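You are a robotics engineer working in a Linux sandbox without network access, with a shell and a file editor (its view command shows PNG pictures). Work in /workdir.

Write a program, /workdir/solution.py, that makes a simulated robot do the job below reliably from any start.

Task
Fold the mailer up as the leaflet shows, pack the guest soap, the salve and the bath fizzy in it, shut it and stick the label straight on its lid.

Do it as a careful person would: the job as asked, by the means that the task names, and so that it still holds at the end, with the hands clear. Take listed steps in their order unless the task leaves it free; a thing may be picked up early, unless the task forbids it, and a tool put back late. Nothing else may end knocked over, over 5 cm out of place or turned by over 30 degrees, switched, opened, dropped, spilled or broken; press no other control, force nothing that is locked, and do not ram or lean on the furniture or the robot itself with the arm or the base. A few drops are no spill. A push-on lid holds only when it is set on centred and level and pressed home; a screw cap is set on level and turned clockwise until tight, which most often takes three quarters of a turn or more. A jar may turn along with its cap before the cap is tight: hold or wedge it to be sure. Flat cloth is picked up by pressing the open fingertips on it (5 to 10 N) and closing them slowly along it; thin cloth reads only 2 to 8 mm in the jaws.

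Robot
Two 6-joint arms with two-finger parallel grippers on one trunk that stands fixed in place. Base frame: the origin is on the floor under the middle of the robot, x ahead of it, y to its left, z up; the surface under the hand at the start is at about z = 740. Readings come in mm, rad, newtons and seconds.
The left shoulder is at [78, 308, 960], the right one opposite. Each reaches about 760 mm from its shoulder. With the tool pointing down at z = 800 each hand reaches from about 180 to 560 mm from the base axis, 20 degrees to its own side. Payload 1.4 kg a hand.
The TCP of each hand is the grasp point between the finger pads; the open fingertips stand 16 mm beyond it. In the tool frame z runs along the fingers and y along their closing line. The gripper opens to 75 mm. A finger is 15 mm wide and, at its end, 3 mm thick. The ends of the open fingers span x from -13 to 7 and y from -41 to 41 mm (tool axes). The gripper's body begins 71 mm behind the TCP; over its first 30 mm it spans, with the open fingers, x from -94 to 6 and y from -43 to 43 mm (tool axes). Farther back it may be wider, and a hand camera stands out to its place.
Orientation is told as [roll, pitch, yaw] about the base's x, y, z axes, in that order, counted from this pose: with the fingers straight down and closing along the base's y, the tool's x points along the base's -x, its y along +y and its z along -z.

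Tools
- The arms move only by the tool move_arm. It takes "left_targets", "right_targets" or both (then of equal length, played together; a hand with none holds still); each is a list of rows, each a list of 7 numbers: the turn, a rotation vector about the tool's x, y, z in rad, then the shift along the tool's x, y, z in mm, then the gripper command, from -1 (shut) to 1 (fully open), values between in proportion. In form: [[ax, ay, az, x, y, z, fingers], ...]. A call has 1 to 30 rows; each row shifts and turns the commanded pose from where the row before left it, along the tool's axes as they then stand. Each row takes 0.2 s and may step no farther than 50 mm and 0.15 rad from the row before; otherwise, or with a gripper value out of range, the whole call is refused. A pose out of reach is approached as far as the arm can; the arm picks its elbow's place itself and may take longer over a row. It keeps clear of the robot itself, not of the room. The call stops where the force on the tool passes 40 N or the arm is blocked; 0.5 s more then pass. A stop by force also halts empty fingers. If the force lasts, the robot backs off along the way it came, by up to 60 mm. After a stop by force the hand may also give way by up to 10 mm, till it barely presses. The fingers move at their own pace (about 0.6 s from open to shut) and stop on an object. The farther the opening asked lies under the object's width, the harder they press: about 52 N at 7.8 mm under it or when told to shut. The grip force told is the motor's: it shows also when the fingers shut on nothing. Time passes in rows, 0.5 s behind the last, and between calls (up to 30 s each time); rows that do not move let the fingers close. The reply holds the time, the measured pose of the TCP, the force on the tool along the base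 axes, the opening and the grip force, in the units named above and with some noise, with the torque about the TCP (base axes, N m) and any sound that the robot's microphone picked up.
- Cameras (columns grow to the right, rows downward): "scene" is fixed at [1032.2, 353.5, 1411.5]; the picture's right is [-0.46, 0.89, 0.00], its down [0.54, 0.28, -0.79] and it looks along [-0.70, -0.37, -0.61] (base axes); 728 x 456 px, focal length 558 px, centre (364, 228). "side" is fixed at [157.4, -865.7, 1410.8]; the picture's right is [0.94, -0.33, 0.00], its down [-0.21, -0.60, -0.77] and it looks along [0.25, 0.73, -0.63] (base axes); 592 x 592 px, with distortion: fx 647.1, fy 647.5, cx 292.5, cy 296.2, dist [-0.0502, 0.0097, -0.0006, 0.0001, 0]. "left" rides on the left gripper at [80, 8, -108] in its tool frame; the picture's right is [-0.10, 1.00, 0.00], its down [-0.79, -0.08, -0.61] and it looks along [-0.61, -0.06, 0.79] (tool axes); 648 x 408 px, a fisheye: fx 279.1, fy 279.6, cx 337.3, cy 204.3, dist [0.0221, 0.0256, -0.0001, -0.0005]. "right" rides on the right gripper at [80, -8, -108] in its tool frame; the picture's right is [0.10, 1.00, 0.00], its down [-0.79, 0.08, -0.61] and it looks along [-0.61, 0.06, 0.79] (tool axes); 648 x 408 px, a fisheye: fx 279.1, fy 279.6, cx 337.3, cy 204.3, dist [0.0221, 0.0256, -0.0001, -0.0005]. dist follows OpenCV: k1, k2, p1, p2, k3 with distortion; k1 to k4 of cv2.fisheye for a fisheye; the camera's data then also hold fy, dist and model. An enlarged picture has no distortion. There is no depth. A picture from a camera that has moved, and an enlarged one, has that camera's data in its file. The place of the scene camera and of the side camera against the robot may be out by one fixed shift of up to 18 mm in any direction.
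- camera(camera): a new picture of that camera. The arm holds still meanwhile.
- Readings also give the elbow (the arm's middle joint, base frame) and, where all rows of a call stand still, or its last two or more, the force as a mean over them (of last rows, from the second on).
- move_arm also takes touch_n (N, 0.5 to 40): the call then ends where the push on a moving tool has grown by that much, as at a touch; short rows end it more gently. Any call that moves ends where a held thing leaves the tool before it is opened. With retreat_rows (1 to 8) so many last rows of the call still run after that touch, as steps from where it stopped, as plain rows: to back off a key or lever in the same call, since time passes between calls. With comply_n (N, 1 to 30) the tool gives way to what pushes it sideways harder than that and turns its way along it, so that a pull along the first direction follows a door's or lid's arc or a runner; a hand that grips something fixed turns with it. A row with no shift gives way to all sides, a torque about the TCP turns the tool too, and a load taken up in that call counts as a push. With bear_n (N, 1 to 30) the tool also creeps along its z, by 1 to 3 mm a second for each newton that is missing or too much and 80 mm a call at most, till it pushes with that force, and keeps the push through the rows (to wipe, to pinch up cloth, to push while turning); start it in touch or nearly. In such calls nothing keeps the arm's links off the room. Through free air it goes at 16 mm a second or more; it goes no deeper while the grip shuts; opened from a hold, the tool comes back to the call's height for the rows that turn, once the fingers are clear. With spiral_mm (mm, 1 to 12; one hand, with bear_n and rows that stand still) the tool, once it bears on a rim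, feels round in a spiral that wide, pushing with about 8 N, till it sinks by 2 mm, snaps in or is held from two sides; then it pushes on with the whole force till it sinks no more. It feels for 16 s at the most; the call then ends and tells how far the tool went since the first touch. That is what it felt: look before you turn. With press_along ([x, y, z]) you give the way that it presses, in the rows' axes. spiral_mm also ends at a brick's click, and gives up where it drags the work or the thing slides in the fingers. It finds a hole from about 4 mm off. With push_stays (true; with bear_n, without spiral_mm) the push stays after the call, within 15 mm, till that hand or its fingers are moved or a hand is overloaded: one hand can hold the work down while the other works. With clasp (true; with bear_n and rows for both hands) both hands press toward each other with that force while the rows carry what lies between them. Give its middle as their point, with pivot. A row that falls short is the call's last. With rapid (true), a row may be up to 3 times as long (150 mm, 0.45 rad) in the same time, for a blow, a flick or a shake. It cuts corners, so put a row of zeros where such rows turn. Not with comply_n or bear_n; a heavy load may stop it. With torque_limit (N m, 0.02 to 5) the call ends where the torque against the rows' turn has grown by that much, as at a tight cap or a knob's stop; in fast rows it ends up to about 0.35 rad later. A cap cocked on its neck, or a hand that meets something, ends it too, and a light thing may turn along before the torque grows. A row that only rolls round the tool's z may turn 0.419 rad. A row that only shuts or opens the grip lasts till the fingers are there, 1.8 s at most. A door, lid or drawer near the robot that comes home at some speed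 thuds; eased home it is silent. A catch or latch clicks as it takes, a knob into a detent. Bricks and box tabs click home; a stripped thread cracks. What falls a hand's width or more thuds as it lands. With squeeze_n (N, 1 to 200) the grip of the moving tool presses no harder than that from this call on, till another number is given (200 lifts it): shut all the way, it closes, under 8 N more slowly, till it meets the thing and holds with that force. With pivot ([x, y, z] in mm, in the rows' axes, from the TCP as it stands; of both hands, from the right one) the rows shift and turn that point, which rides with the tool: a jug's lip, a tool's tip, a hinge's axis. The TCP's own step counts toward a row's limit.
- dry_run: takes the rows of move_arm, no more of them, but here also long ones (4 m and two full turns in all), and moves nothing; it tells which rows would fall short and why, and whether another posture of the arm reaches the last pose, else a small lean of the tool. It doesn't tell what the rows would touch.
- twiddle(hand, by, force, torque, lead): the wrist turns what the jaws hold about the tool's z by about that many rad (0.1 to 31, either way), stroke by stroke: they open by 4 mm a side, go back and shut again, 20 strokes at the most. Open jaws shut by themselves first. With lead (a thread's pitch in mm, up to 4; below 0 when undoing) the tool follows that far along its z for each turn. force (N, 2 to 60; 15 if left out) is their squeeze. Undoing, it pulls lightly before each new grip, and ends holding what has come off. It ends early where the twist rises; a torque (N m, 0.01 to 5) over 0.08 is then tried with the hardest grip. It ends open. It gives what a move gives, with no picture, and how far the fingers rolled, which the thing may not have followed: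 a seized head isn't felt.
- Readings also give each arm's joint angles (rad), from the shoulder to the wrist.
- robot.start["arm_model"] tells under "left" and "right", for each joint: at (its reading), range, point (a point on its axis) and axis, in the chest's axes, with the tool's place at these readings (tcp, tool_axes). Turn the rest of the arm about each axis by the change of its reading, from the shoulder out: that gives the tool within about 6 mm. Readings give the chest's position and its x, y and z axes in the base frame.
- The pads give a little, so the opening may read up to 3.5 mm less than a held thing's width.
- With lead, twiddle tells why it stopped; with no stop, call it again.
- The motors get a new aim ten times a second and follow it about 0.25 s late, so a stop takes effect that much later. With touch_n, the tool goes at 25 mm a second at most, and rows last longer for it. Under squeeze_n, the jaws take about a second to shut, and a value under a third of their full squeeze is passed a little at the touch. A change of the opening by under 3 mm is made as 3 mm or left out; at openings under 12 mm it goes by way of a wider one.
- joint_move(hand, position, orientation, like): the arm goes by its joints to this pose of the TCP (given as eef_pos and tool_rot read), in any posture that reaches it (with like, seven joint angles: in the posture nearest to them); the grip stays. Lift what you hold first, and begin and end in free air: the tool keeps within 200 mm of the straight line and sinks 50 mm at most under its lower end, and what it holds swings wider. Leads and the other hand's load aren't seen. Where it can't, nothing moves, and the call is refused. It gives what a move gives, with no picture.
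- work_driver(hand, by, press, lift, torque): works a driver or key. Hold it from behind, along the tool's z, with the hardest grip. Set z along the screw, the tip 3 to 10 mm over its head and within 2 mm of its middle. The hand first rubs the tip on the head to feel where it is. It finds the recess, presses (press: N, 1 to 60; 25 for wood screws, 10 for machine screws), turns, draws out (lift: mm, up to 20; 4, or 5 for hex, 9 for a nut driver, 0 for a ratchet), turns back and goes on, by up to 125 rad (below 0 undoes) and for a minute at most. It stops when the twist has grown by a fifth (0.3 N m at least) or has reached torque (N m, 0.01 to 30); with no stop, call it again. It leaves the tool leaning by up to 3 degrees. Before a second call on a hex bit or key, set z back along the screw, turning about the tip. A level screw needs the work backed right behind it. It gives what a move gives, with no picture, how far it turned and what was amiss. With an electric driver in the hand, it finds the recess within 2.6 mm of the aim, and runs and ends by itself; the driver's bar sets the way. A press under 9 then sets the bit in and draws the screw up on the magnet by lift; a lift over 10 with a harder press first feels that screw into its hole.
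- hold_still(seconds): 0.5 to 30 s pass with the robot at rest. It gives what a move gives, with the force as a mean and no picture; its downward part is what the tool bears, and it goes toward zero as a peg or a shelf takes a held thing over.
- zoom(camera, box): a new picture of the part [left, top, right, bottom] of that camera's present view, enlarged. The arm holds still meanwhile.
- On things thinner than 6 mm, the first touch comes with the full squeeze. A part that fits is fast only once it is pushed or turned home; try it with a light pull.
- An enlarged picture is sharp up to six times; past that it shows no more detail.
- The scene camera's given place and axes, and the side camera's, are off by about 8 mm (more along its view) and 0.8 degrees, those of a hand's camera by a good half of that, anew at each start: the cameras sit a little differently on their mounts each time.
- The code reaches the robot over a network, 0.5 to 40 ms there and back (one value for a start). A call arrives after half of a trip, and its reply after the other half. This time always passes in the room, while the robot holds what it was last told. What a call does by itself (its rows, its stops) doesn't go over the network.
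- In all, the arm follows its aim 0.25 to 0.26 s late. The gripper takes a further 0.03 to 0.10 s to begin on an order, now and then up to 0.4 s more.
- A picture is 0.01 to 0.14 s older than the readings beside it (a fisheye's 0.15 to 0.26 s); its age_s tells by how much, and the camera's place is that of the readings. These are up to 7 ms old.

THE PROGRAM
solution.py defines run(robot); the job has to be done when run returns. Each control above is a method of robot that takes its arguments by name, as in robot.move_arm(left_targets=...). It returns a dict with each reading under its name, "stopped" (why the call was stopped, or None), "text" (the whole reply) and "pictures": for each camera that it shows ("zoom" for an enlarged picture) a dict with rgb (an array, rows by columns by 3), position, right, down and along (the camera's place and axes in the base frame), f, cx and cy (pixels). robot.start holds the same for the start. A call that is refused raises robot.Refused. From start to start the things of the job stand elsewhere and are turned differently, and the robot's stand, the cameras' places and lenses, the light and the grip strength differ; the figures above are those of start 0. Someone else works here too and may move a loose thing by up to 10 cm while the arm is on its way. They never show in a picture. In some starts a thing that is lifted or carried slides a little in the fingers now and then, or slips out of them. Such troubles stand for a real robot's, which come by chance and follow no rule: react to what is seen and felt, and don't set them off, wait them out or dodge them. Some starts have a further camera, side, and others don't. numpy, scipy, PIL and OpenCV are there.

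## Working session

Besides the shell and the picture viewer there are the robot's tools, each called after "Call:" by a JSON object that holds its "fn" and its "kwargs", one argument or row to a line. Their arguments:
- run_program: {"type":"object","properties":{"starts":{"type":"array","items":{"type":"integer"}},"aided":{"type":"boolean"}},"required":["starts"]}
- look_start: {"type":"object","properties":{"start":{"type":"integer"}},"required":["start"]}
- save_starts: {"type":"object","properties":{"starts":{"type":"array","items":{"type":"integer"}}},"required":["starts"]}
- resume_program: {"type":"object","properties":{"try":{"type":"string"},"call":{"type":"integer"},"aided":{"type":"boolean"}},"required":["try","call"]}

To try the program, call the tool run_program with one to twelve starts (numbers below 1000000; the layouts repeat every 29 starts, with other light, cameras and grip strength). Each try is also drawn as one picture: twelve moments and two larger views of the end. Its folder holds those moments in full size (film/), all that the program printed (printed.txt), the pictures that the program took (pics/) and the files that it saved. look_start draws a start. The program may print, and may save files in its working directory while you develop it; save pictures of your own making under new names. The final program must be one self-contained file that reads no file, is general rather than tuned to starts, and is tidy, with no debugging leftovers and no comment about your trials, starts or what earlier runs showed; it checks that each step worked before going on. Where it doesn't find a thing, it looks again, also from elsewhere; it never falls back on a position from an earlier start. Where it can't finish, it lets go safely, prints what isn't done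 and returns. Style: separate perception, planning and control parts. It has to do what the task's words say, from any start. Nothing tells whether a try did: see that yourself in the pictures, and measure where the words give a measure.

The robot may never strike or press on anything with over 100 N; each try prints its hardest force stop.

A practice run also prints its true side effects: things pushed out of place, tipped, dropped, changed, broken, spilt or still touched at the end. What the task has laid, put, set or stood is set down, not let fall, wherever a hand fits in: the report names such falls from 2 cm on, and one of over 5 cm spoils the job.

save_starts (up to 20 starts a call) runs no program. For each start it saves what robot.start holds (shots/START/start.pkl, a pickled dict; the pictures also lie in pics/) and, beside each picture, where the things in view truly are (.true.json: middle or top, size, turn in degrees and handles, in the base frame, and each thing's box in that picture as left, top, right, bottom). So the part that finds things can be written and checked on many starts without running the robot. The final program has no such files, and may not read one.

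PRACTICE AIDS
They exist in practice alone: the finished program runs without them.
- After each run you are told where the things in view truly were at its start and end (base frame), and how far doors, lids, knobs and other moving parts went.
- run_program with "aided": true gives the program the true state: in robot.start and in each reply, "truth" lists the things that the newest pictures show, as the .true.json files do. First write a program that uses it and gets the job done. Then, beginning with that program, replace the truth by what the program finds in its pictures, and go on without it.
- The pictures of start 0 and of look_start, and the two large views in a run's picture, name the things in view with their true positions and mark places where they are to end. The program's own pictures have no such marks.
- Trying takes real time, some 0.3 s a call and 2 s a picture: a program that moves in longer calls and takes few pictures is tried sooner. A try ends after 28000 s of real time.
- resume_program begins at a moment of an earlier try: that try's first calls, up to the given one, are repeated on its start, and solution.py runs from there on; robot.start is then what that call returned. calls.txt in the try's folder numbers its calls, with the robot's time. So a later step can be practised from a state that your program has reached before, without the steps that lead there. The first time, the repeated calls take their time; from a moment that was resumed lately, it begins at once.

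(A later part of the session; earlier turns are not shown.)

```bash
cd /workdir && cat src/20_arm.py src/34_folded.py
```

```text
# ======================================================================================
# The arms: kinematics, and what lies between their readings and the truth
# ======================================================================================

JOINT_LOW = np.array([-2.583, -1.536, 0.36, -1.536, 0.2, -2.059])    # short of a straight elbow or wrist
JOINT_HIGH = np.array([3.019, 2.059, 3.054, 1.536, 3.107, 2.059])
JOINT_STIFFNESS = np.array([240.0, 300.0, 280.0, 30.0, 18.0, 15.0])
JOINT_LEVER = np.array([350.0, 300.0, 280.0, 200.0, 170.0, 130.0])   # about how far the hand goes per rad
SHOULDER = np.array([60.0, -300.0, 960.0])
UPPER_ARM, FOREARM, FOREARM_BEND, WRIST_LINK = 264.0, 252.24, 0.2402, 74.3
TIP_FROM_TCP = np.array([0.0, 0.0, 16.0])
TIP_CORNER = np.array([5.6, 0.0, -0.4])    # the outermost point of the shut fingers, as their camera sees them
TIP_FROM_WRIST = np.array([44.0, 0.0, 166.1]) + TIP_FROM_TCP
FULL_GAP, TIP_WIDTH, TIP_THICKNESS = 75.0, 12.0, 2.5
MIRROR = np.diag([1.0, -1.0, 1.0, 1.0])


def as_right(hand, frame):
    """The left arm is the mirror image of the right one."""
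    return MIRROR @ frame @ MIRROR if hand == "left" else frame


def joint_angles(hand, tip):
    """The six joint angles for a fingertip pose; the elbow is straight where it is too far."""
    tip = as_right(hand, tip)
    across, _, along = tip[:3, :3].T
    wrist = apply(tip, -TIP_FROM_WRIST) - SHOULDER
    outward = unit([wrist[0], wrist[1], 0])
    normal = np.array([-outward[1], outward[0], 0])
    pitch = np.arctan2(along @ outward, along[2]) % (2 * np.pi)
    swivel = np.cos(pitch) * outward - [0, 0, np.sin(pitch)]
    reach = wrist @ outward - WRIST_LINK * np.sin(pitch) - 20
    height = wrist[2] - WRIST_LINK * np.cos(pitch)
    elbow = np.arccos(np.clip((reach ** 2 + height ** 2 - UPPER_ARM ** 2 - FOREARM ** 2)
                              / (2 * UPPER_ARM * FOREARM), -1, 1))
    shoulder = np.arctan2(reach, height) - np.arctan2(FOREARM * np.sin(elbow),
                                                      UPPER_ARM + FOREARM * np.cos(elbow))
    return np.array([np.arctan2(outward[1], outward[0]), shoulder, elbow + FOREARM_BEND,
                     pitch - shoulder - elbow - FOREARM_BEND,
                     np.pi / 2 - np.arcsin(np.clip(along @ normal, -1, 1)),
                     np.arctan2(-swivel @ tip[:3, 1], swivel @ across)])


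def joint_margin(hand, tip):
    """How far (rad) the nearest joint is from its end; below zero the pose is out of reach."""
    angles = joint_angles(hand, tip)
    return min((angles - JOINT_LOW).min(), (JOINT_HIGH - angles).min())


def arm_chain(angles):
    """Fingertip pose of the right arm, and a point on and the direction of each joint's axis."""
    links = ((0, 0, 0), (20, 0, 0), (0, 0, UPPER_ARM), (-60, 0, 245), (0, 0, WRIST_LINK), (0, 0, 0))
    point, axes, points, directions = SHOULDER, np.eye(3), [], []
    for link, axis, angle in zip(links, (2, 1, 1, 1, 0, 2), angles - [0, 0, 0, 0, np.pi / 2, 0]):
        point = point + axes @ link
        points.append(point)
        directions.append(axes[:, axis])
        axes = axes @ rotation(np.eye(3)[axis] * angle)
    return pose(point + axes @ TIP_FROM_WRIST, axes), np.array(points), np.array(directions)


def within_reach(hand, tip):
    """This pose, or the nearest one that the joints allow."""
    angles = np.clip(joint_angles(hand, tip), JOINT_LOW + 0.01, JOINT_HIGH - 0.01)
    return as_right(hand, arm_chain(angles)[0])


def gravity_torques(angles):
    """Roughly what the arm's own weight puts on each joint (N m)."""
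    tip, points, directions = arm_chain(angles)
    centres = np.array([points[0], points[1:3].mean(0), points[2:4].mean(0),
                        points[4] - 50 * directions[4], points[4], apply(tip, (-44, 0, -116))])
    weights = np.triu(np.tile([0, 13.7, 9.8, 4.5, 3.9, 5.9], (6, 1)))
    moments = (weights @ centres - weights.sum(1)[:, None] * points) / 1000
    return moments[:, 0] * directions[:, 1] - moments[:, 1] * directions[:, 0]


def pushing(hand, tip, force):
    """The pose to aim at so that the soft joints make fingertips held at `tip` exert `force`."""
    angles = joint_angles(hand, tip)
    rest, points, directions = arm_chain(angles)
    levers = np.cross(directions, rest[:3, 3] - points) / 1000
    torques = levers @ (np.asarray(force) * (1, SIDE[hand], 1))
    return tip @ as_right(hand, inverse(rest) @ arm_chain(angles + torques / JOINT_STIFFNESS)[0])


class ArmModel:
    """Joint offsets, sag and play of one arm, and how its base and its camera really sit."""

    SPREAD = np.r_[0.5, 1, 1, 4, 3, 3,                  # joint offsets, degrees
                   0.01, 0.1, 0.15, 0.5, 0.3, 0.01,     # sag, degrees per N m
                   0.01, 0.01, 0.01, 0.25, 0.25, 0.01,  # play, degrees
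                   15, 10, 5, 0.4, 0.6, 0.4,            # shift of the hand (mm) and tilt of the base (degrees)
                   3, 4, 6, 0.5, 0.5, 0.5]              # camera, mm and degrees
    LONGEST_SHIFT = 0.15                                # rad; the shift fades where it would take more of a joint

    def __init__(self, hand, mount):
        self.hand = hand
        self.mount = mount
        self.errors = np.zeros(len(self.SPREAD))
        self.trim = np.zeros(6), np.zeros(3)

    def tip_at(self, angles, torques):
        offset, sag, play, base, _ = self.errors.reshape(5, 6)
        tip, points, directions = arm_chain(angles)
        jacobian = np.c_[np.cross(directions, tip[:3, 3] - points), directions].T
        shift = np.linalg.solve(jacobian + 1e-6 * np.eye(6), np.r_[base[:3], 0, 0, 0])
        shift /= max(1, np.abs(shift).max() / self.LONGEST_SHIFT)
        tip = arm_chain(angles + shift + np.radians(offset + sag * torques + play * np.tanh(torques / 0.1)))[0]
        tilt = rotation(np.radians(base[3:]))
        return as_right(self.hand, pose(SHOULDER - tilt @ SHOULDER, tilt) @ tip)

    def camera_on(self, tip):
        slip = self.errors[-6:]
        return tip @ self.mount @ pose(slip[:3], rotation(np.radians(slip[3:])))

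    def trim_at(self, angles):
        there, shift = self.trim
        return shift * np.exp(-np.sum(((angles - there) * JOINT_LEVER / 250) ** 2))

    def correct(self, read, shift):
        """The hand was seen this far from where it was thought to be; that holds for like postures, too."""
        angles = joint_angles(self.hand, read)
        self.trim = angles, self.trim_at(angles) + shift

    def true_pose(self, read):
        angles = joint_angles(self.hand, read)
        nominal = as_right(self.hand, arm_chain(angles)[0])
        return pose(self.trim_at(angles)) @ read @ inverse(nominal) @ self.tip_at(angles, gravity_torques(angles))

    def read_pose(self, true):
        read = true
        for _ in range(4):
            read = read @ inverse(self.true_pose(read)) @ true
        return read


def calibrate(models, sightings, tip_rays, blank):
    """Fit the arm models to (hand, read pose, camera pose in the box frame) triples.

    Returns the blank's frame and the root mean square of what is left unexplained (mm).
    """
    postures = [joint_angles(hand, read) for hand, read, _ in sightings]
    torques = [gravity_torques(angles) for angles in postures]

    def misfit(x):
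        for hand, share in zip(HANDS, x[3:].reshape(2, -1)):
            models[hand].errors = share * ArmModel.SPREAD
        box, rows, drift = on_table(*x[:3]), [], np.zeros(2)
        for (hand, read, seen), angles, torque in zip(sightings, postures, torques):
            tip = models[hand].tip_at(angles, torque)
            drift += (tip - read)[:2, 3] / len(sightings)
            gap = inverse(box @ seen) @ models[hand].camera_on(tip)
            rows += [apply(gap, (0, 0, 150)) - (0, 0, 150), 150 * rotation_vector(gap[:3, :3])]
        rows += [300 * (unit(apply(inverse(models[hand].camera_on(np.eye(4))), TIP_CORNER)) - ray)
                 for hand, ray in tip_rays.items()]
        return np.r_[np.ravel(rows) / 0.4, x[3:], drift / 3]

    best = np.r_[place_of(blank), np.zeros(2 * len(ArmModel.SPREAD))]
    for loss in ("soft_l1", "cauchy"):
        best = least_squares(misfit, best, loss=loss, f_scale=2, max_nfev=25, ftol=1e-4).x
    left_over = misfit(best)[:6 * len(sightings)] * 0.4
    return on_table(*best[:3]), float(np.sqrt(np.mean(left_over ** 2)))


class BlankEdges:
    """Points along the edges of the blank's panels, and which of them a camera can see."""

    ORIGIN = np.array([-240, -130])

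    def __init__(self):
        self.map = np.full((420, 480), -1, np.int16)
        loops = [(0, slot[::int(np.sign(slot[0].prod()))][::-1]) for slot in SLOTS]
        for index, panel in enumerate(PANELS.values()):
            cv2.fillPoly(self.map, [np.round(panel.outline - self.ORIGIN).astype(np.int32)], index)
            loops.append((index, panel.outline))
        rims = [rim(loop, 0, 6) for _, loop in loops]
        steps = np.vstack([np.roll(points, -1, 0) - points for points in rims])
        self.panel = np.repeat([index for index, _ in loops], [len(points) for points in rims])
        self.points, self.along = np.vstack(rims) + steps / 2, unit(steps)

    def seen_from(self, view, frames):
        """The panel, the place on the face that looks at the camera and the normal in the picture, for open edges."""
        eyes = np.array([apply(inverse(frame), view.pose[:3, 3]) for frame in frames])
        facing = unit(eyes[self.panel] - self.points - (0, 0, CARD / 2))[:, 2:]
        points = self.points + (facing > 0) * (0, 0, CARD)
        here, further, outside = (carried(frames[self.panel], points + shift)
                                  for shift in (0, self.along, 2.5 * np.cross(self.along, (0, 0, 1))))
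        pixels = view.pixels(here)
        seen = view.shows(pixels) & (np.abs(facing[:, 0]) > 0.1)
        for index, (frame, eye) in enumerate(zip(frames, eyes)):
            rays = apply(inverse(frame), outside) - eye
            share = (CARD / 2 - eye[2]) / (rays[:, 2] + 1e-9)
            cells = np.clip(np.round((eye + share[:, None] * rays)[:, :2] - self.ORIGIN), 0, (479, 419)).astype(int)
            seen &= (self.map[cells[:, 1], cells[:, 0]] != index) | (share < 0) | ((share - 1) * np.linalg.norm(rays, axis=1) > 8)
        normals = unit(view.pixels(further) - pixels)[:, ::-1] * (-1, 1) * np.sign(facing)
        return self.panel[seen], points[seen], normals[seen]


EDGES = BlankEdges()
CREASES = ["pitch", "roll", *list(PANELS)[1:]]
PANEL_RIMS = [rim(panel.outline, CARD / 2, 25) for panel in PANELS.values()]


def carried(frames, points):
    """Each point as its own frame carries it."""
    return np.einsum("nij,nj->ni", frames[:, :3, :3], points) + frames[:, :3, 3]


class MailerFit:
    """Fits the mailer's place and creases to pictures, starting from what is expected.

    The unknowns, among them how far each camera is out, are counted in units of their likely size.
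    """

    def __init__(self, views, box, angles, loose):
        self.cameras, self.views, self.box = list(views), list(views.values()), box
        self.expected = np.array([angles.get(name, 0.0) for name in CREASES])
        self.spread = np.r_[20, 20, 8, [20 if name in loose else 3 if name in PANELS else 0.4 for name in CREASES]]
        self.camera_spread = np.repeat([(1.5, 0.005) if name in HANDS else (0.6, 0) for name in views], 3, axis=1)
        self.x = np.zeros(self.spread.size + self.camera_spread.size)
        self.silhouette = Silhouette(self.views, ("teal", "wood"))

    def state(self, x):
        change = x[:self.spread.size] * self.spread
        return moved(self.box, *change[:3]), dict(zip(CREASES, self.expected + change[3:]))

    def frames(self, x):
        box, angles = self.state(x)
        return box @ np.array(list(panel_frames(angles).values()))

    def body(self, x):
        return [*map(apply, self.frames(x), PANEL_RIMS)]

    def cover(self, wide):
        """Roughly: the mailer is laid over as much teal and as little wood as can be."""
        def merit(x):
            return self.silhouette.score(self.body(x @ free)) - (300 if wide else 1500) * np.abs(x).sum()

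        free = np.eye(self.x.size)[np.flatnonzero(self.spread > 3)]
        starts = itertools.product((0, -3, 3) if wide else (0,), repeat=3)
        self.x = max((climb(merit, np.pad(start, (0, len(free) - 3)), np.full(len(free), 0.8), 3) for start in starts),
                     key=merit) @ free

    def fits(self):
        return self.silhouette.share(self.body(self.x)) > 0.88

    def slips(self, x):
        return x[self.spread.size:].reshape(-1, 6) * self.camera_spread

    def hand_error(self, hand, tip):
        """How far a hand's fingertips lie from where they were thought to be."""
        index = self.cameras.index(hand)
        slip = self.slips(self.x)[index]
        return slip[:3] + np.cross(slip[3:], (tip - self.views[index].pose)[:3, 3])

    def project(self, x, edges):
        frames = self.frames(x)
        for view, slip, (panels, points, *_) in zip(self.views, self.slips(x), edges):
            rays = (carried(frames[panels], points) - view.pose[:3, 3] - slip[:3]) @ rotation(slip[3:])
            yield view.pixels(view.pose[:3, 3] + rays), np.linalg.norm(rays, axis=1) / view.focal[0]

    def sharpen(self):
        """Exactly: its edges are drawn to the nearest borders of teal that face the same way."""
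        borders = [np.concatenate([teal_borders(view, 3), np.full((2, 1, 2), 1e4)], 1) for view in self.views]
        trees = [cKDTree(np.c_[points, 12 * normals]) for points, normals in borders]
        for tolerance in (5, 4, 3, 2, 2, 1.5, 1, 1):
            edges = [EDGES.seen_from(view, self.frames(self.x)) for view in self.views]
            targets, weights = [], []
            for (pixels, scale), (*_, normals), border, tree in zip(self.project(self.x, edges), edges, borders, trees):
                nearest, facing = border[:, tree.query(np.c_[pixels, 12 * normals])[1]]
                targets.append(nearest)
                weights.append(((facing * normals).sum(1) > 0.85)
                               / (1 + (np.linalg.norm(nearest - pixels, axis=1) * scale / (2 * tolerance)) ** 4))

            def misfit(x):
                return np.concatenate([((pixels - target) * edge[2]).sum(1) * scale * weight / tolerance ** 0.5
                                       for (pixels, scale), target, edge, weight in zip(self.project(x, edges), targets, edges, weights)] + [x])

            now = misfit(self.x)
            slopes = np.array([misfit(self.x + step) - now for step in 0.01 * np.eye(self.x.size)]).T / 0.01
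            self.x = self.x - np.linalg.lstsq(slopes, now, rcond=None)[0]
        self.support = [round(w.sum()) for w in weights]
        self.doubt = np.sqrt(np.diag(np.linalg.inv(slopes.T @ slopes)))[:self.spread.size] * self.spread
        self.debug = edges, weights
```

```bash
cd /workdir && ./lg.sh 083 1 place_blank | head -40; echo; ./lg.sh 083 0 pack
```

```text
===== place_blank call 89
    plan_place flat 416,-58,-77 (-132) -> 372,-54,-96 (26) 1.2s
#96 place_blank L(-72,20,12) F(0,0,2) g0.0 R(73,20,11) F(0,-2,3) g0.0 
#97 place_blank L(-79,-11,2) F(2,5,3) g0.0 R(57,-65,2) F(3,6,5) g0.0 | off -14,-43,-14
#98 place_blank L(-74,-4,83) F(0,-1,-3) g0.0 R(57,-68,83) F(0,5,-2) g0.0 | off -14,-43,-14
#108   observe place_blank None 370,-55,-91 moved -14,-44,-14    2.9s
#110 place_blank L(-72,21,13) F(0,1,2) g0.0 R(72,20,12) F(-2,-1,2) g0.0 
#111 place_blank L(-71,41,3) F(-4,-7,1) g0.0 R(74,14,2) F(-1,7,7) g0.0 | off 0,-3,-1
#112 place_blank L(-70,33,82) F(-2,-4,-2) g0.0 R(74,13,81) F(-2,5,-3) g0.0 | off 0,-4,-1
#117   observe place_blank None 366,-55,-91 moved 0,-4,-1   
#119 place_blank L(-72,21,12) F(0,0,3) g0.0 R(72,20,11) F(1,0,1) g0.0 
#120 place_blank L(-72,46,2) F(-4,-7,1) g0.0 R(76,20,1) F(-3,7,7) g0.0 
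#121 place_blank L(-70,37,83) F(-1,-1,-2) g0.0 R(74,20,81) F(-1,2,-2) g0.0 
#128 place_blank L(-72,21,13) F(-1,0,2) g0.0 R(72,20,10) F(1,-2,2) g0.0 
#129 place_blank L(-73,46,2) F(-4,-6,2) g0.0 R(76,21,2) F(-2,6,7) g0.0 
#130 place_blank L(-71,38,83) F(0,0,-3) g0.0 R(74,20,81) F(0,-2,-4) g0.0 
#137 place_blank L(-73,21,12) F(0,0,3) g0.0 R(71,21,10) F(-1,0,2) g0.0 
#138 place_blank L(-73,46,2) F(-4,-8,2) g0.0 R(76,21,1) F(-2,6,8) g0.0 
#139 place_blank L(-71,38,83) F(3,6,-2) g0.0 R(73,20,81) F(-1,2,-3) g0.0 
#146 place_blank L(-73,22,12) F(1,-1,2) g0.0 R(73,20,9) F(0,0,1) g0.0 
#147 place_blank L(-74,47,3) F(-2,-4,0) g0.0 R(76,23,2) F(-3,5,5) g0.0 
#148 place_blank L(-72,38,82) F(0,0,-2) g0.0 R(74,20,81) F(0,0,-2) g0.0 
#155 place_blank L(-73,21,12) F(1,1,2) g0.0 R(73,20,11) F(0,0,3) g0.0 
#156 place_blank L(-74,46,2) F(2,3,1) g0.0 R(76,23,1) F(-4,5,6) g0.0 
#157 place_blank L(-72,39,83) F(2,4,-2) g0.0 R(74,20,80) F(1,0,-2) g0.0 
#164 place_blank L(-73,22,12) F(0,0,2) g0.0 R(73,20,10) F(1,0,2) g0.0 
#165 place_blank L(-75,45,2) F(1,0,1) g0.0 R(76,24,1) F(-3,3,7) g0.0 | off -1,1,-1
#166 place_blank L(-73,38,83) F(-1,0,-3) g0.0 R(74,20,79) F(1,0,-2) g0.0 | off -1,1,-1
#173 place_blank L(-74,21,12) F(0,-1,2) g0.0 R(73,20,8) F(1,1,3) g0.0 | off -1,0,-1
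#174 place_blank L(-74,43,2) F(-3,-7,2) g0.0 R(73,19,2) F(1,7,10) g0.0 | off -1,1,-1
#175 place_blank L(-73,38,82) F(0,1,-3) g0.0 R(74,20,79) F(0,0,-2) g0.0 | off -1,0,-1
FAILED place_blank the flat mailer can't be brought within reach
#180 at L(-73,37,82) F(0,0,-2) g0.0 R(74,20,79) F(2,1,-2) g0.0 | off -1,0,-1

===== pack call 325
    plan_place packing 385,-161,-89 (-26) -> 378,-141,-90 (26) 1.7s
#332 move_box R(97,-24,23) F(0,-1,1) g8.6 | off 2,0,0
#334 carry R(97,-24,26) F(-1,0,-4) g8.6 | off 2,0,-1 z3 tilt0
#335 carry R(98,-25,23) F(1,0,2) g8.6 | off 4,0,0
#336 let_go R(96,-55,109) F(0,0,-3) g29.6 | off 4,0,0
#342   observe move_box None 377,-145,-90 moved 4,-1,0   
    fit guest soap -1.0,2.0,0.5,0.0
#356 set_down L(-1,4,15) F(0,0,1) g47.9 
#358 set_down L(0,4,95) F(-1,0,-2) g58.0 
    fit salve 1.0,1.0,0.0,0.0
#372 set_down L(-57,5,17) F(0,0,2) g47.0 
#374 set_down L(-56,7,101) F(7,5,0) g58.0 
    fit bath fizzy 6.5,-2.0,0.0,0.0
#389 set_down L(5,-18,8) F(-5,-6,37) g47.5 | front=87 | off 0,-3,-1
   !![391] stopped in row 2 (left hand): the force on the tool passed its limit at 53 N (the readings are from after the stop); 
FAILED pack an arm was held up (stopped in row 2 (left hand): the force on the tool passed its limit at 53 N (the readings are from after the stop); 
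#391 at L(7,-14,20) F(3,-1,15) g47.7 R(166,-89,220) F(-1,0,-1) g0.0 | off 0,-3,-1
```

```bash
cd /workdir && for s in 0 3 5; do ./lg.sh 083 $s place_blank raise_walls | grep -av ',8[0-9]) F.*,8[0-9]) F\|,7[0-9]) F.*,[78][0-9]) F'; done; for s in 4 8; do ./lg.sh 083 $s place_blank | grep -av ',[78][0-9]) F.*,[78][0-9]) F' | head -12; done
```

```text
===== place_blank call 86
    plan_place flat 310,-201,-70 (-52) -> 329,-114,-91 (26) 1.3s
#93 place_blank L(-72,20,13) F(0,-1,1) g0.0 R(74,17,12) F(1,0,3) g0.0 
#94 place_blank L(-128,86,2) F(-5,-5,7) g0.0 R(6,36,3) F(1,0,0) g0.0 | off -41,33,-9
#105   observe place_blank None 325,-151,-78 moved -42,32,-9    3.0s
#107 place_blank L(-72,20,12) F(-8,-5,2) g0.0 R(74,19,11) F(-1,1,1) g0.0 
#108 place_blank L(-113,53,2) F(5,0,4) g0.0 R(29,12,3) F(3,4,4) g0.0 | off -37,10,-11
#119   observe place_blank None 327,-112,-90 moved -37,9,-11    3.1s
===== raise_walls call 121
===== place_blank call 89
    plan_place flat 416,-48,-102 (-26) -> 372,-52,-96 (25) 1.3s
#96 place_blank L(-71,20,12) F(2,2,1) g0.0 R(72,21,11) F(0,0,3) g0.0 
#97 place_blank L(-56,-43,2) F(-1,4,6) g0.0 R(87,-27,2) F(-2,5,3) g0.0 | off 14,-48,2
#108   observe place_blank None 366,-52,-100 moved 14,-49,2    2.7s
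#110 place_blank L(-72,21,12) F(1,-1,2) g0.0 R(74,20,11) F(0,-1,2) g0.0 
#111 place_blank L(-79,23,2) F(2,2,3) g0.0 R(71,39,2) F(3,-7,2) g0.0 | off -2,5,1
#117   observe place_blank None 371,-51,-99 moved -2,5,1   
#119 place_blank L(-72,18,12) F(-1,-1,4) g0.0 R(73,19,11) F(1,-1,3) g0.0 
#120 place_blank L(-72,13,2) F(0,5,4) g0.0 R(75,31,2) F(2,-7,3) g0.0 
===== raise_walls call 128
===== place_blank call 89
    plan_place flat 425,-52,-107 (-46) -> 367,-67,-95 (26) 1.3s
#96 place_blank L(-72,19,12) F(0,0,2) g0.0 R(73,20,13) F(2,-2,2) g0.0 
#97 place_blank L(-14,-58,2) F(0,6,5) g0.0 R(127,-25,2) F(-4,4,5) g0.0 | off 49,-54,7
#108   observe place_blank None 356,-83,-100 moved 50,-57,7    3.0s
#110 place_blank L(-72,22,12) F(1,-1,4) g0.0 R(74,20,11) F(1,1,2) g0.0 
#111 place_blank L(-98,22,2) F(5,3,4) g0.0 R(43,42,2) F(4,-5,4) g0.0 | off -16,5,1
#117   observe place_blank None 363,-67,-99 moved -17,4,0   
#119 place_blank L(-73,21,13) F(0,-1,2) g0.0 R(73,19,13) F(0,-1,2) g0.0 | off 1,1,1
#120 place_blank L(-78,15,2) F(2,5,6) g0.0 R(69,38,2) F(2,-6,2) g0.0 | off 1,1,1
#128 place_blank L(-72,21,13) F(-2,-1,1) g0.0 R(73,19,11) F(3,-6,2) g0.0 | off 1,0,1
#129 place_blank L(-77,16,1) F(3,6,6) g0.0 R(69,38,2) F(3,-8,5) g0.0 | off 1,1,1
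#137 place_blank L(-72,21,13) F(0,0,3) g0.0 R(74,22,12) F(0,1,2) g0.0 
#138 place_blank L(-77,15,2) F(4,6,6) g0.0 R(70,38,2) F(3,-6,3) g0.0 
#146 place_blank L(-72,20,12) F(-3,-5,3) g0.0 R(73,22,12) F(1,0,3) g0.0 
#147 place_blank L(-77,16,2) F(3,6,4) g0.0 R(69,36,2) F(4,-6,2) g0.0 | off 1,1,1
===== raise_walls call 155
===== place_blank call 89
    plan_place flat 324,-84,-118 (-79) -> 336,-73,-91 (26) 1.0s
#96 place_blank L(-70,22,12) F(-1,-5,2) g0.0 R(72,21,10) F(0,-1,2) g0.0 
#97 place_blank L(-89,-12,2) F(1,3,4) g0.0 R(25,70,2) F(4,-3,4) g0.0 | off -9,-9,8
#103   observe place_blank None 320,-72,-109 moved -9,-10,8   
#105 place_blank L(-72,21,12) F(0,-1,2) g0.0 R(73,19,9) F(3,-2,2) g0.0 
#106 place_blank L(-78,13,1) F(1,4,9) g0.0 R(53,74,2) F(5,-5,3) g0.0 | off -1,4,2
#112   observe place_blank None 323,-72,-107 moved -1,3,2   
#114 place_blank L(-71,22,12) F(0,-1,3) g0.0 R(72,23,11) F(1,0,2) g0.0 | off 0,0,-1
#115 place_blank L(-77,14,2) F(1,8,6) g0.0 R(59,62,2) F(4,-5,4) g0.0 | off 0,2,1
#121   observe place_blank None 325,-72,-105 moved 0,2,2   
#123 place_blank L(-72,21,11) F(0,-1,2) g0.0 R(71,22,9) F(0,-1,3) g0.0 
===== place_blank call 98
    plan_place flat 267,-111,-61 (-26) -> 278,-86,-84 (21) 1.1s
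#105 place_blank L(-73,21,11) F(0,0,2) g0.0 R(71,19,9) F(0,0,3) g0.0 
#106 place_blank L(-80,87,2) F(-5,-3,3) g0.0 R(50,11,2) F(3,3,3) g0.0 | off -18,13,-10
#112   observe place_blank None 268,-89,-71 moved -19,12,-10   
#114 place_blank L(-73,21,13) F(1,0,2) g0.0 R(73,21,9) F(-1,-1,2) g0.0 
#115 place_blank L(-64,60,2) F(-6,-4,3) g0.0 R(78,14,1) F(-2,5,5) g0.0 | off 0,2,-2
#121   observe place_blank None 269,-88,-73 moved 0,1,-1   
#123 place_blank L(-74,20,11) F(-1,1,2) g0.0 R(74,21,9) F(0,-3,1) g0.0 | off 0,1,-1
#124 place_blank L(-69,52,1) F(-5,-4,4) g0.0 R(77,13,1) F(0,4,8) g0.0 | off 1,2,-1
#130   observe place_blank None 271,-88,-73 moved 0,1,-1   
#132 place_blank L(-73,20,12) F(0,0,3) g0.0 R(73,20,8) F(1,0,3) g0.0 
```

```bash
cd /workdir && cat vw.py | head -60; sed -n '385,392p' runs/083_start0/calls.txt | cut -c1-300; grep -a 'commanded pose' runs/083_start*/log.txt | head -3 | cut -c1-400
```

```text
import sys; sys.path.insert(0,'/workdir')
from lib import *
import lib,pickle,glob,time
np.set_printoptions(suppress=True, linewidth=170, precision=1)
def load(d,want=''):
    out=[]
    with open(d+'/views.pkl','rb') as f:
        while True:
            try: x=pickle.load(f)
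            except EOFError: return out
            if want in x['tag']:
                v=View.__new__(View); v.__dict__.update(x); v.rgb=cv2.imdecode(x['rgb'],1).astype(np.float32); out.append(v)
def montage(ims,cols,w=480,name='/workdir/tmp/m.png'):
    ims=[cv2.resize(np.clip(i,0,255).astype(np.uint8),(w,int(i.shape[0]*w/i.shape[1])),interpolation=cv2.INTER_AREA) for i in ims]; h=max(i.shape[0] for i in ims)
    ims=[np.pad(i,((0,h-i.shape[0]),(0,0),(0,0))) for i in ims]; ims+=[ims[0]*0]*(-len(ims)%cols)
    cv2.imwrite(name,np.vstack([np.hstack(ims[i:i+cols]) for i in range(0,len(ims),cols)])[:,:,::-1])
def tr(V,name):
    for v in V:
        for t in v.truth:
            if t['name']==name: return np.array([*t['centre'][:2],t['yaw']])
import io
class Up(pickle.Unpickler):
    def persistent_load(s,n): return getattr(lib,n)
def ck(path): return Up(io.BytesIO(pickle.load(open(path,'rb'))['blob'])).load()
L=pickle.load(open('/workdir/tmp/layouts.pkl','rb'))
def start_views(s):
    V={c:View(p) for c,p in pickle.load(open(f'/workdir/shots/{s}/start.pkl','rb'))['pictures'].items()}
    for v in V.values(): v.rgb=v.rgb*white_balance(v)
    return V
def true_room(s):
    l=L[s]; r=Room(); G={n:on_table(*p[:2],y)@pose((0,0,5)) for n,(p,y) in l['goods'].items()}
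    r.furnish(l['label']@pose((0,0,75)),G,l['leaflet']); r.table_edge=apply(l['box'],mailer_points({}))[:,0].min()-10; r.goods=G; return r
SHORT={'front wall':'front','back wall':'back','lid':'lid'}
def tname(n):
    n=n.replace('mailer ','')
    return SHORT.get(n,n.replace('wall top','top').replace(' wall','').replace('lid wing','flap').replace('lid ','').replace('tuck flap','tuck'))
def abbr(n): return ''.join(w[0] for w in n.split()) if ' ' in n else n
def observations(d):
    """lazy list of observations: dict(n,hand,names,tag,raw views)"""
    out={}
    with open(d+'/views.pkl','rb') as f:
        while True:
            try: x=pickle.load(f)
            except EOFError: break
            if x['obs']: out.setdefault(x['obs'][0],[]).append(x)
    return out
def decode(xs):
    V={}
    for x in xs:
        v=View.__new__(View); v.__dict__.update(x); v.rgb=(cv2.imdecode(x['rgb'],1)*x['gain']).astype(np.float32); V[x['cam']]=v
    return V
def true_state(V):
    v0=list(V.values())[0]
    T={t['name']:t for v in V.values() for t in v.truth}; m=T.get('mailer')
    P={tname(n):t for n,t in T.items() if 'now' in t}; A={n:t['now'] for n,t in P.items()}|{'pitch':m['tilt']}; B=on_table(*m['centre'][:2],m['yaw'])
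    for w in('front','back'):
        ears=[n for n in P if n.endswith(w+' ear') or w=='back' and 'flap' in n]
        if w not in P and ears:
            def err(a):
                fr=panel_frames(v0.angles|A|{w:a}); return sum(np.linalg.norm(apply(B@fr[n],[*(PANELS[n].outline.min(0)+PANELS[n].outline.max(0))/2,1.5])-P[n]['centre'])**2 for n in ears)
385 576.2 s zoom
386 576.2 s camera
387 576.2 s camera
388 576.3 s zoom
389 580.6 s move_arm
390 581.7 s hold_still
391 582.5 s move_arm
392 582.5 s zoom
runs/083_start0/log.txt:   !![391] stopped in row 2 (left hand): the force on the tool passed its limit at 53 N (the readings are from after the stop); the commanded pose is now the measured one
runs/083_start0/log.txt:FAILED pack an arm was held up (stopped in row 2 (left hand): the force on the tool passed its limit at 53 N (the readings are from after the stop); the commanded pose is now the measured one)
runs/083_start3/log.txt:   !![293] stopped in row 1 (left hand): the held thing left the tool; the commanded pose is now the measured one
```

View /workdir/runs/083_start0/p01_fail.png

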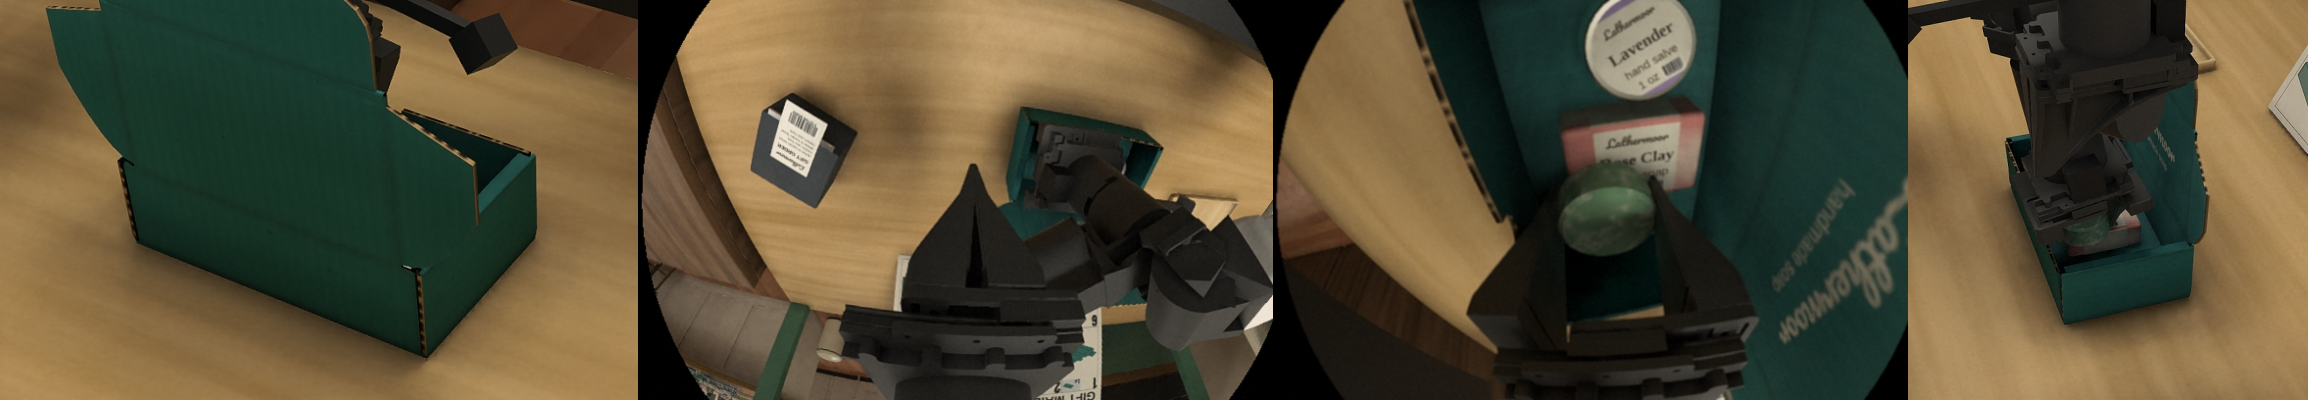

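```bash
cd /workdir && cat > tmp/q1.py <<'E'
from vw import *
job=ck('runs/083_start0/ck_pack.pkl')
box=on_table(377,-145,-90)
for x,ps in ((-53,(10,15,20,24,28,33)),(54,(0,10,20)),(0,(33,))):
  for p in ps:
    for up in (0,80):
        s=for_hand('left',[setting_down(x,p).but((0,0,up))])[0]
        tip=box@s.pose; rd=job.rig.models['left'].read_pose(tip)
        print(x,p,up,round(job.room.margin('left',tip)),np.degrees(joint_angles('left',rd)), apply(inverse(box),within_reach('left',rd)[:3,3]))
print(job.rig.models['left'].errors)
job=ck('runs/083_start1/ck_place_blank.pkl')
for p in ((366,-55,-91),(372,-54,-96),(372,-54,-91),(380,-54,-91),(360,-54,-91),(372,-44,-91),(372,-64,-91)): print(p,room_for(job.room,'flat',on_table(*p)))
E
./py tmp/q1.py
```

```text
-53 10 0 -49 [ 60.6  84.1  13.8  66.3  91.6 -28.7] [  7.4 -31.9 -18.3]
-53 10 80 -62 [ 60.5  76.   13.8  74.4  91.6 -28.7] [  0.1 -35.4  54.1]
-53 15 0 -30 [ 59.8  84.   13.8  62.   88.8 -29.5] [ 25.  -23.2 -17.9]
-53 15 80 -43 [ 59.8  75.6  13.8  70.4  88.8 -29.6] [ 17.3 -27.   56.9]
-53 20 0 10 [ 58.6  75.5  31.3  48.9  85.6 -30.6] [61.9  2.8 22.9]
-53 20 80 -24 [ 58.9  75.5  13.8  66.4  85.8 -30.3] [ 34.1 -18.2  60.1]
-53 24 0 46 [ 57.4  66.6  49.9  35.9  82.9 -31.5] [55.7  3.7 23.7]
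-53 24 80 15 [ 57.7  65.4  33.7  53.2  83.1 -31.2] [ 60.    3.2 104.2]
-53 28 0 67 [ 56.6  62.6  59.   27.6  80.4 -31.8] [56.   3.5 24.1]
-53 28 80 48 [ 56.6  57.3  50.4  41.4  80.3 -31.8] [ 55.    3.7 105. ]
-53 33 0 57 [ 55.7  59.   67.9  18.1  77.  -31.9] [56.4  3.3 24.6]
-53 33 80 73 [ 55.6  52.3  61.4  31.3  77.  -32. ] [ 55.4   3.5 105.5]
54 0 0 49 [ 55.4  65.5  50.9  55.7  96.2 -33. ] [-54.7   5.5  19. ]
54 0 80 18 [ 55.7  64.2  35.1  72.9  96.3 -32.7] [-50.9   4.8  99.3]
54 10 0 65 [ 53.4  55.1  70.7  38.1  89.9 -35.7] [-53.1   5.6  19.8]
54 10 80 66 [ 53.3  49.2  62.7  52.   89.9 -35.7] [-54.1   5.7 100.7]
54 20 0 71 [ 51.1  48.3  85.   22.9  82.9 -37.6] [-51.8   5.6  20.8]
54 20 80 97 [ 51.   40.8  78.5  36.9  82.8 -37.7] [-52.6   5.6 101.7]
0 33 0 53 [ 59.1  59.5  65.2  34.5 115.8  56.6] [ 3.8  5.  17.2]
0 33 80 63 [ 59.1  53.5  57.8  47.9 115.8  56.5] [ 2.9  5.2 98. ]
[-0.3  0.1  0.8  0.9  1.7 -2.4 -0.   0.   0.1  0.1 -0.   0.  -0.   0.   0.   0.   0.   0.  -0.6 14.2 -0.1  0.2 -0.4 -0.2 -0.3 -3.5  0.8  0.5  0.1  0.3]
(366, -55, -91) [113.9 142.4  88.9  52.   46.   11.1  32.7  32.2  32.2  33.6  33.6  40.4  44.9  47.8  46.8 -24.2  74.2  37.1  64.8  75.1]
(372, -54, -96) [ 99.8 154.4  71.   52.   46.   34.5  52.2  47.2  47.2  47.2  47.2  60.1  48.   59.3  47.   21.5  79.   26.5  72.1  79.2]
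(372, -54, -91) [106.9 154.4  84.3  52.   46.  -16.7  16.6  15.7  15.7  17.9  17.9  27.5  33.4  36.8  35.6 -30.2  67.9  38.5  65.   75.2]
(380, -54, -91) [ 99.7 170.4  76.8  52.   46.  -24.5 -17.1 -17.4 -17.4 -16.7 -16.7  -5.3  10.4  16.5  14.4 -38.2  57.   38.8  64.9  75.1]
(360, -54, -91) [119.  130.4  94.4  52.   46.   27.2  44.1  43.7  43.7  44.8  44.8  50.3  48.   57.3  47.  -18.2  77.8  35.1  65.1  75.3]
(372, -44, -91) [ 95.7 154.4  89.6  52.   46.  -18.1  11.1   9.7   9.7  12.6  12.6  27.1  34.9  37.6  36.8 -30.1  68.3  36.4  67.6  76.6]
(372, -64, -91) [118.9 154.4  78.5  52.   46.  -15.4  20.7  20.1  20.1  21.8  21.8  27.4  31.5  35.7  34.  -30.5  67.3  38.8  62.4  73.9]
```

```bash
cd /workdir && ./lg.sh 083 3 fold_right_side | cut -c1-170; echo ------; ./lg.sh 083 5 fold_left_side pack | cut -c1-170
```

```text
===== fold_right_side call 242
#248   observe raise_side right 363,-43,-89 moved 0,1,0 front=90(90) back=84(86)  
#249 raise_side L(-97,2,7) F(3,0,5) g2.2 | lo=8 | off -1,0,0 z15 tilt8
#250 raise_side R(190,-1,21) F(0,0,2) g39.8 | ro=-5 | off -1,0,0 z15 tilt8
#251 raise_side R(182,-1,48) F(1,2,0) g2.2 L(-93,3,8) F(-4,-2,2) g2.2 | ri=22 lo=1 rt=18 ro=13 | off 2,1,0 z2 tilt1
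#253 raise_side R(89,-3,103) F(2,2,0) g2.2 | ri=4 rt=5 ro=90 rbe=90 | off 1,2,-2 z3 tilt3
#254 held L(-95,7,9) F(-2,-3,6) g2.2 R(89,-3,103) F(4,0,-1) g2.2 | off 1,3,-2 z3 tilt3
#255 raise_side R(153,-9,119) F(-1,0,-4) g20.2 | ri=9 | off 2,2,1 z3 tilt1
#261   observe roll_side right 366,-44,-88 moved 1,2,1   
#262 roll_side R(79,-18,34) F(1,-3,3) g33.3 | rt=96 ri=38 | off -3,1,0
#263 roll_side R(84,-19,23) F(1,-2,4) g27.4 | ri=59 | off -2,1,0
#264 roll_side R(87,-18,24) F(-3,3,-1) g20.7 | ri=76 rt=88 | off -3,1,0
#265 roll_side R(91,-20,25) F(-1,0,-2) g13.4 | ri=103 rt=71 | off -2,1,0
#266 roll_side R(92,-20,25) F(-1,-1,0) g10.4 | ri=108 rt=70 
#268 fold_right_side R(94,-20,25) F(-1,-2,1) g9.0 | ri=103 rt=77 
#269 let_go L(-97,-40,89) F(0,1,-4) g44.5 | rt=78 lfe=83 lbe=78 | off 0,1,0 z3 tilt1
===== fold_left_side call 270
#276   observe raise_side left 366,-44,-88 moved 0,0,0 front=85(85) back=82(84)  
#277 raise_side R(100,-20,25) F(-1,3,2) g8.7 | ri=102 front=84 | off 3,0,0 z18 tilt10
#278 raise_side L(-188,-2,21) F(-2,0,4) g39.5 | li=-2 lt=-3 lo=-9 | off 4,-1,1 z17 tilt10
#279 raise_side L(-179,-3,48) F(0,-1,0) g2.0 R(93,-21,25) F(1,-2,2) g8.7 | li=23 lt=18 lo=10 | off -1,-1,0 z5 tilt2
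#281 raise_side L(-88,-4,103) F(-10,-1,0) g2.2 | li=4 lt=4 lo=90 lfe=90 | off 1,1,2 z6 tilt4
#282 held L(-88,-4,103) F(-7,0,0) g2.2 R(96,-19,26) F(2,-3,6) g8.7 | off 1,1,2 z7 tilt4
#283 raise_side L(-151,-10,120) F(2,1,-2) g20.2 | li=9 lt=6 lo=50 | off 2,-2,0 z4 tilt2
#289   observe roll_side left 363,-46,-88 moved 1,-3,0   
#290 roll_side L(-77,-19,35) F(-4,-2,4) g33.0 | lt=82 li=52 lo=90 lbe=90 | off 7,1,0
#291 roll_side L(-81,-20,24) F(-4,-2,2) g27.4 | li=71 lt=84 | off 7,1,0
#292 roll_side L(-85,-20,24) F(6,3,0) g21.8 | li=84 lt=79 | off 8,1,0
   !![293] stopped in row 1 (left hand): the held thing left the tool; 
#293 roll_side L(-88,-20,25) F(-1,-1,-1) g14.3 | li=97 lt=74 | off 5,1,0
   !![295] stopped in row 2 (left hand): the held thing left the tool; 
#295 roll_side L(-90,-20,25) F(1,0,0) g10.1 | li=108 lt=70 | off 6,2,0
#298 seat_side L(-90,-21,24) F(-4,-2,2) g9.8 | off 6,2,0
#299 seat_side L(-91,-22,22) F(1,1,10) g10.1 | off 5,1,0
#300 seat_side L(-91,-22,19) F(1,1,12) g9.8 | off 5,1,0
#301 seat_side L(-93,-23,14) F(0,-1,9) g9.2 | lt=72 | off 5,1,0
#302 let_go L(-104,-67,96) F(2,2,-2) g45.1 | li=64 lfe=83 lt=45 lo=51 | off 2,1,1 z2 tilt1
#308   observe latch_side left 362,-48,-87 moved 2,0,1   
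#309 latch_side L(-93,-10,68) F(-1,1,2) g0.0 | li=66 lbe=81 | off 2,1,1 z2 tilt1
#310 latch_side L(-95,-16,56) F(0,-2,27) g0.0 | li=78 lt=40 lfe=85 lbe=83 | off 3,0,1
#311 held L(-93,-15,56) F(1,-1,26) g0.0 R(96,-20,25) F(0,-2,0) g8.7 | lfe=89 lo=53 lbe=87 | off 3,0,1
#312 latch_side L(-93,-12,99) F(0,1,-4) g0.0 | li=64 lfe=83 lo=51 | off 3,0,1
#314 seat_side R(96,-21,25) F(1,0,2) g9.2 | back=83 | off 3,1,1
#315 seat_side R(97,-21,24) F(-1,0,11) g9.2 | off 3,1,1
   !![316] heard: click, click
#316 seat_side R(97,-22,22) F(2,-3,17) g9.2 | ri=100 rt=80 | off 3,1,1
#317 seat_side R(98,-23,18) F(-1,1,12) g9.2 | front=86 back=86 | off 3,1,1
#318 let_go R(103,-70,100) F(1,1,-2) g45.1 | off 4,-4,-1
#324   observe latch_side right 358,-51,-89 moved 4,-4,-2   
#325 latch_side R(97,-11,68) F(1,-1,2) g0.0 
#326 latch_side R(98,-17,58) F(-1,1,23) g0.0 | rt=87 ri=92 
#327 held L(-364,-62,219) F(1,1,-3) g0.0 R(98,-17,58) F(-1,0,22) g0.0 
#328 latch_side R(95,-11,100) F(1,0,-3) g0.0 
#336 latch_side L(-93,-9,68) F(1,2,2) g0.0 | li=68 lt=47 lo=45 lbe=83 
#337 latch_side L(-93,-15,56) F(0,0,26) g0.0 | li=82 lfe=87 lt=40 lo=48 lbe=86 
#338 held L(-93,-14,56) F(0,-1,25) g0.0 R(258,-73,223) F(1,-1,-2) g0.0 
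#339 latch_side L(-94,-11,99) F(-1,-1,-4) g0.0 | li=64 lt=43 lfe=83 lbe=84 
#347 latch_side R(96,-12,68) F(0,-2,3) g0.0 
#348 latch_side R(98,-19,57) F(-1,0,26) g0.0 
#349 held L(-364,-61,220) F(1,3,0) g0.0 R(98,-19,57) F(-1,0,24) g0.0 
#350 latch_side R(96,-11,100) F(0,-1,-4) g0.0 
#358 latch_side L(-94,-9,69) F(-1,0,3) g0.0 | li=67 lt=46 
#359 latch_side L(-95,-15,57) F(0,-1,25) g0.0 | li=81 lfe=85 lt=41 
#360 held L(-95,-15,56) F(0,-1,25) g0.0 R(257,-73,224) F(0,0,0) g0.0 | lbe=85 
#361 latch_side L(-93,-10,99) F(3,2,-2) g0.0 | li=64 lt=43 
#369 latch_side R(96,-12,69) F(0,0,2) g0.0 
#370 latch_side R(98,-19,58) F(-2,-1,24) g0.0 
#371 held L(-364,-60,220) F(0,-3,-2) g0.0 R(98,-19,58) F(-1,0,23) g0.0 
#372 latch_side R(96,-12,100) F(-1,1,-3) g0.0 
#380 latch_side L(-94,-10,68) F(-1,-1,2) g0.0 | li=68 lfe=83 lt=47 lbe=84 
#381 latch_side L(-95,-15,57) F(-1,-2,25) g0.0 | li=81 lt=41 
#382 held L(-95,-15,56) F(0,-1,25) g0.0 R(258,-74,223) F(1,1,-2) g0.0 | lfe=85 
#383 latch_side L(-93,-10,99) F(0,-1,-2) g0.0 | li=64 lt=44 
FAILED fold_left_side the side walls' tabs don't click home
#384 at L(-364,-60,219) F(0,-1,-4) g0.0 R(258,-74,223) F(1,1,-2) g0.0 
------
===== fold_left_side call 300
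#306   observe raise_side left 370,-68,-89 moved -1,-1,0 front=85(85) back=82(83)  
#307 raise_side R(99,-19,25) F(-1,2,0) g11.2 | ri=107 front=83 | off 4,2,-2 z11 tilt6
#308 raise_side L(-190,2,22) F(-3,-4,4) g40.0 | li=-2 ri=109 lt=-4 lo=-12 | off 2,0,0 z19 tilt10
#309 raise_side L(-180,0,50) F(0,5,0) g2.0 R(94,-20,25) F(1,-3,2) g8.7 | li=24 lt=18 lo=9 | off -2,-2,0 z6 tilt3
#311 raise_side L(-88,-2,105) F(-7,-1,0) g2.2 | li=4 ri=107 lt=4 lo=90 lbe=90 | off -2,-3,2 z7 tilt3
#312 held L(-88,-1,105) F(-7,-1,0) g2.2 R(95,-20,26) F(0,-5,7) g8.7 | off -2,-3,2 z7 tilt4
#313 raise_side L(-152,-7,122) F(3,4,0) g20.2 | li=9 lt=6 lo=50 | off -1,-2,0 z5 tilt2
#319   observe roll_side left 367,-67,-89 moved -1,-3,0   
#320 roll_side L(-74,-16,38) F(-3,-3,4) g33.3 | lt=78 lfe=90 li=55 lo=90 | off 9,3,1
#321 roll_side L(-79,-17,25) F(-2,-3,4) g30.2 | li=77 | off 8,3,1
#322 roll_side L(-84,-17,24) F(4,3,-1) g20.2 | ri=109 li=88 | off 7,2,1
#323 roll_side L(-87,-18,26) F(5,3,-2) g14.6 | li=105 lt=69 | off 6,2,1 z1 tilt1
#324 roll_side L(-89,-19,26) F(6,2,0) g10.4 | li=109 | off 5,1,1 z2 tilt1
#326 seat_side L(-90,-19,25) F(-4,-4,2) g9.0 | off 4,1,1 z2 tilt1
#327 seat_side L(-91,-20,23) F(3,3,6) g9.0 | off 4,1,1
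#328 seat_side L(-92,-21,21) F(0,-4,15) g9.0 | off 4,1,1
#329 seat_side L(-92,-22,20) F(-1,-3,22) g9.0 | lt=71 | off 4,1,1
#330 let_go L(-103,-65,97) F(-2,0,-2) g44.8 | off 4,1,1 z2 tilt1
#336   observe latch_side left 367,-70,-89 moved 3,0,1   
#337 latch_side L(-92,-8,70) F(0,1,2) g0.0 | off 1,1,0 z2 tilt1
#338 latch_side L(-93,-12,57) F(0,-1,21) g0.0 | lt=76 li=103 
   !![339] heard: click, click
#339 held L(-93,-12,57) F(1,-1,20) g0.0 R(95,-18,25) F(-1,0,0) g8.7 | lt=81 li=98 
#340 latch_side L(-93,-10,100) F(-1,0,-3) g0.0 | off 1,1,0 z2 tilt1
#342 seat_side R(94,-19,24) F(3,-2,9) g8.7 | front=85 
#343 seat_side R(95,-19,23) F(3,-4,16) g8.7 
#344 seat_side R(95,-20,23) F(3,-5,21) g8.7 
#345 seat_side R(96,-22,20) F(0,-2,25) g8.7 | ri=107 
#346 let_go R(101,-69,98) F(-1,4,-3) g44.8 | rt=74 ri=105 | off 2,-2,-1
#352   observe latch_side right 365,-72,-90 moved 1,-3,-1   
#353 latch_side R(94,-10,67) F(0,0,2) g0.0 
   !![354] heard: click, click
#354 latch_side R(93,-16,57) F(-1,-1,24) g0.0 | rt=86 ri=95 front=89 back=89 
#355 held L(-381,-74,222) F(-1,0,-2) g0.0 R(93,-16,57) F(0,0,24) g0.0 
#356 latch_side R(93,-11,98) F(-1,0,-2) g0.0 
===== pack call 358
```

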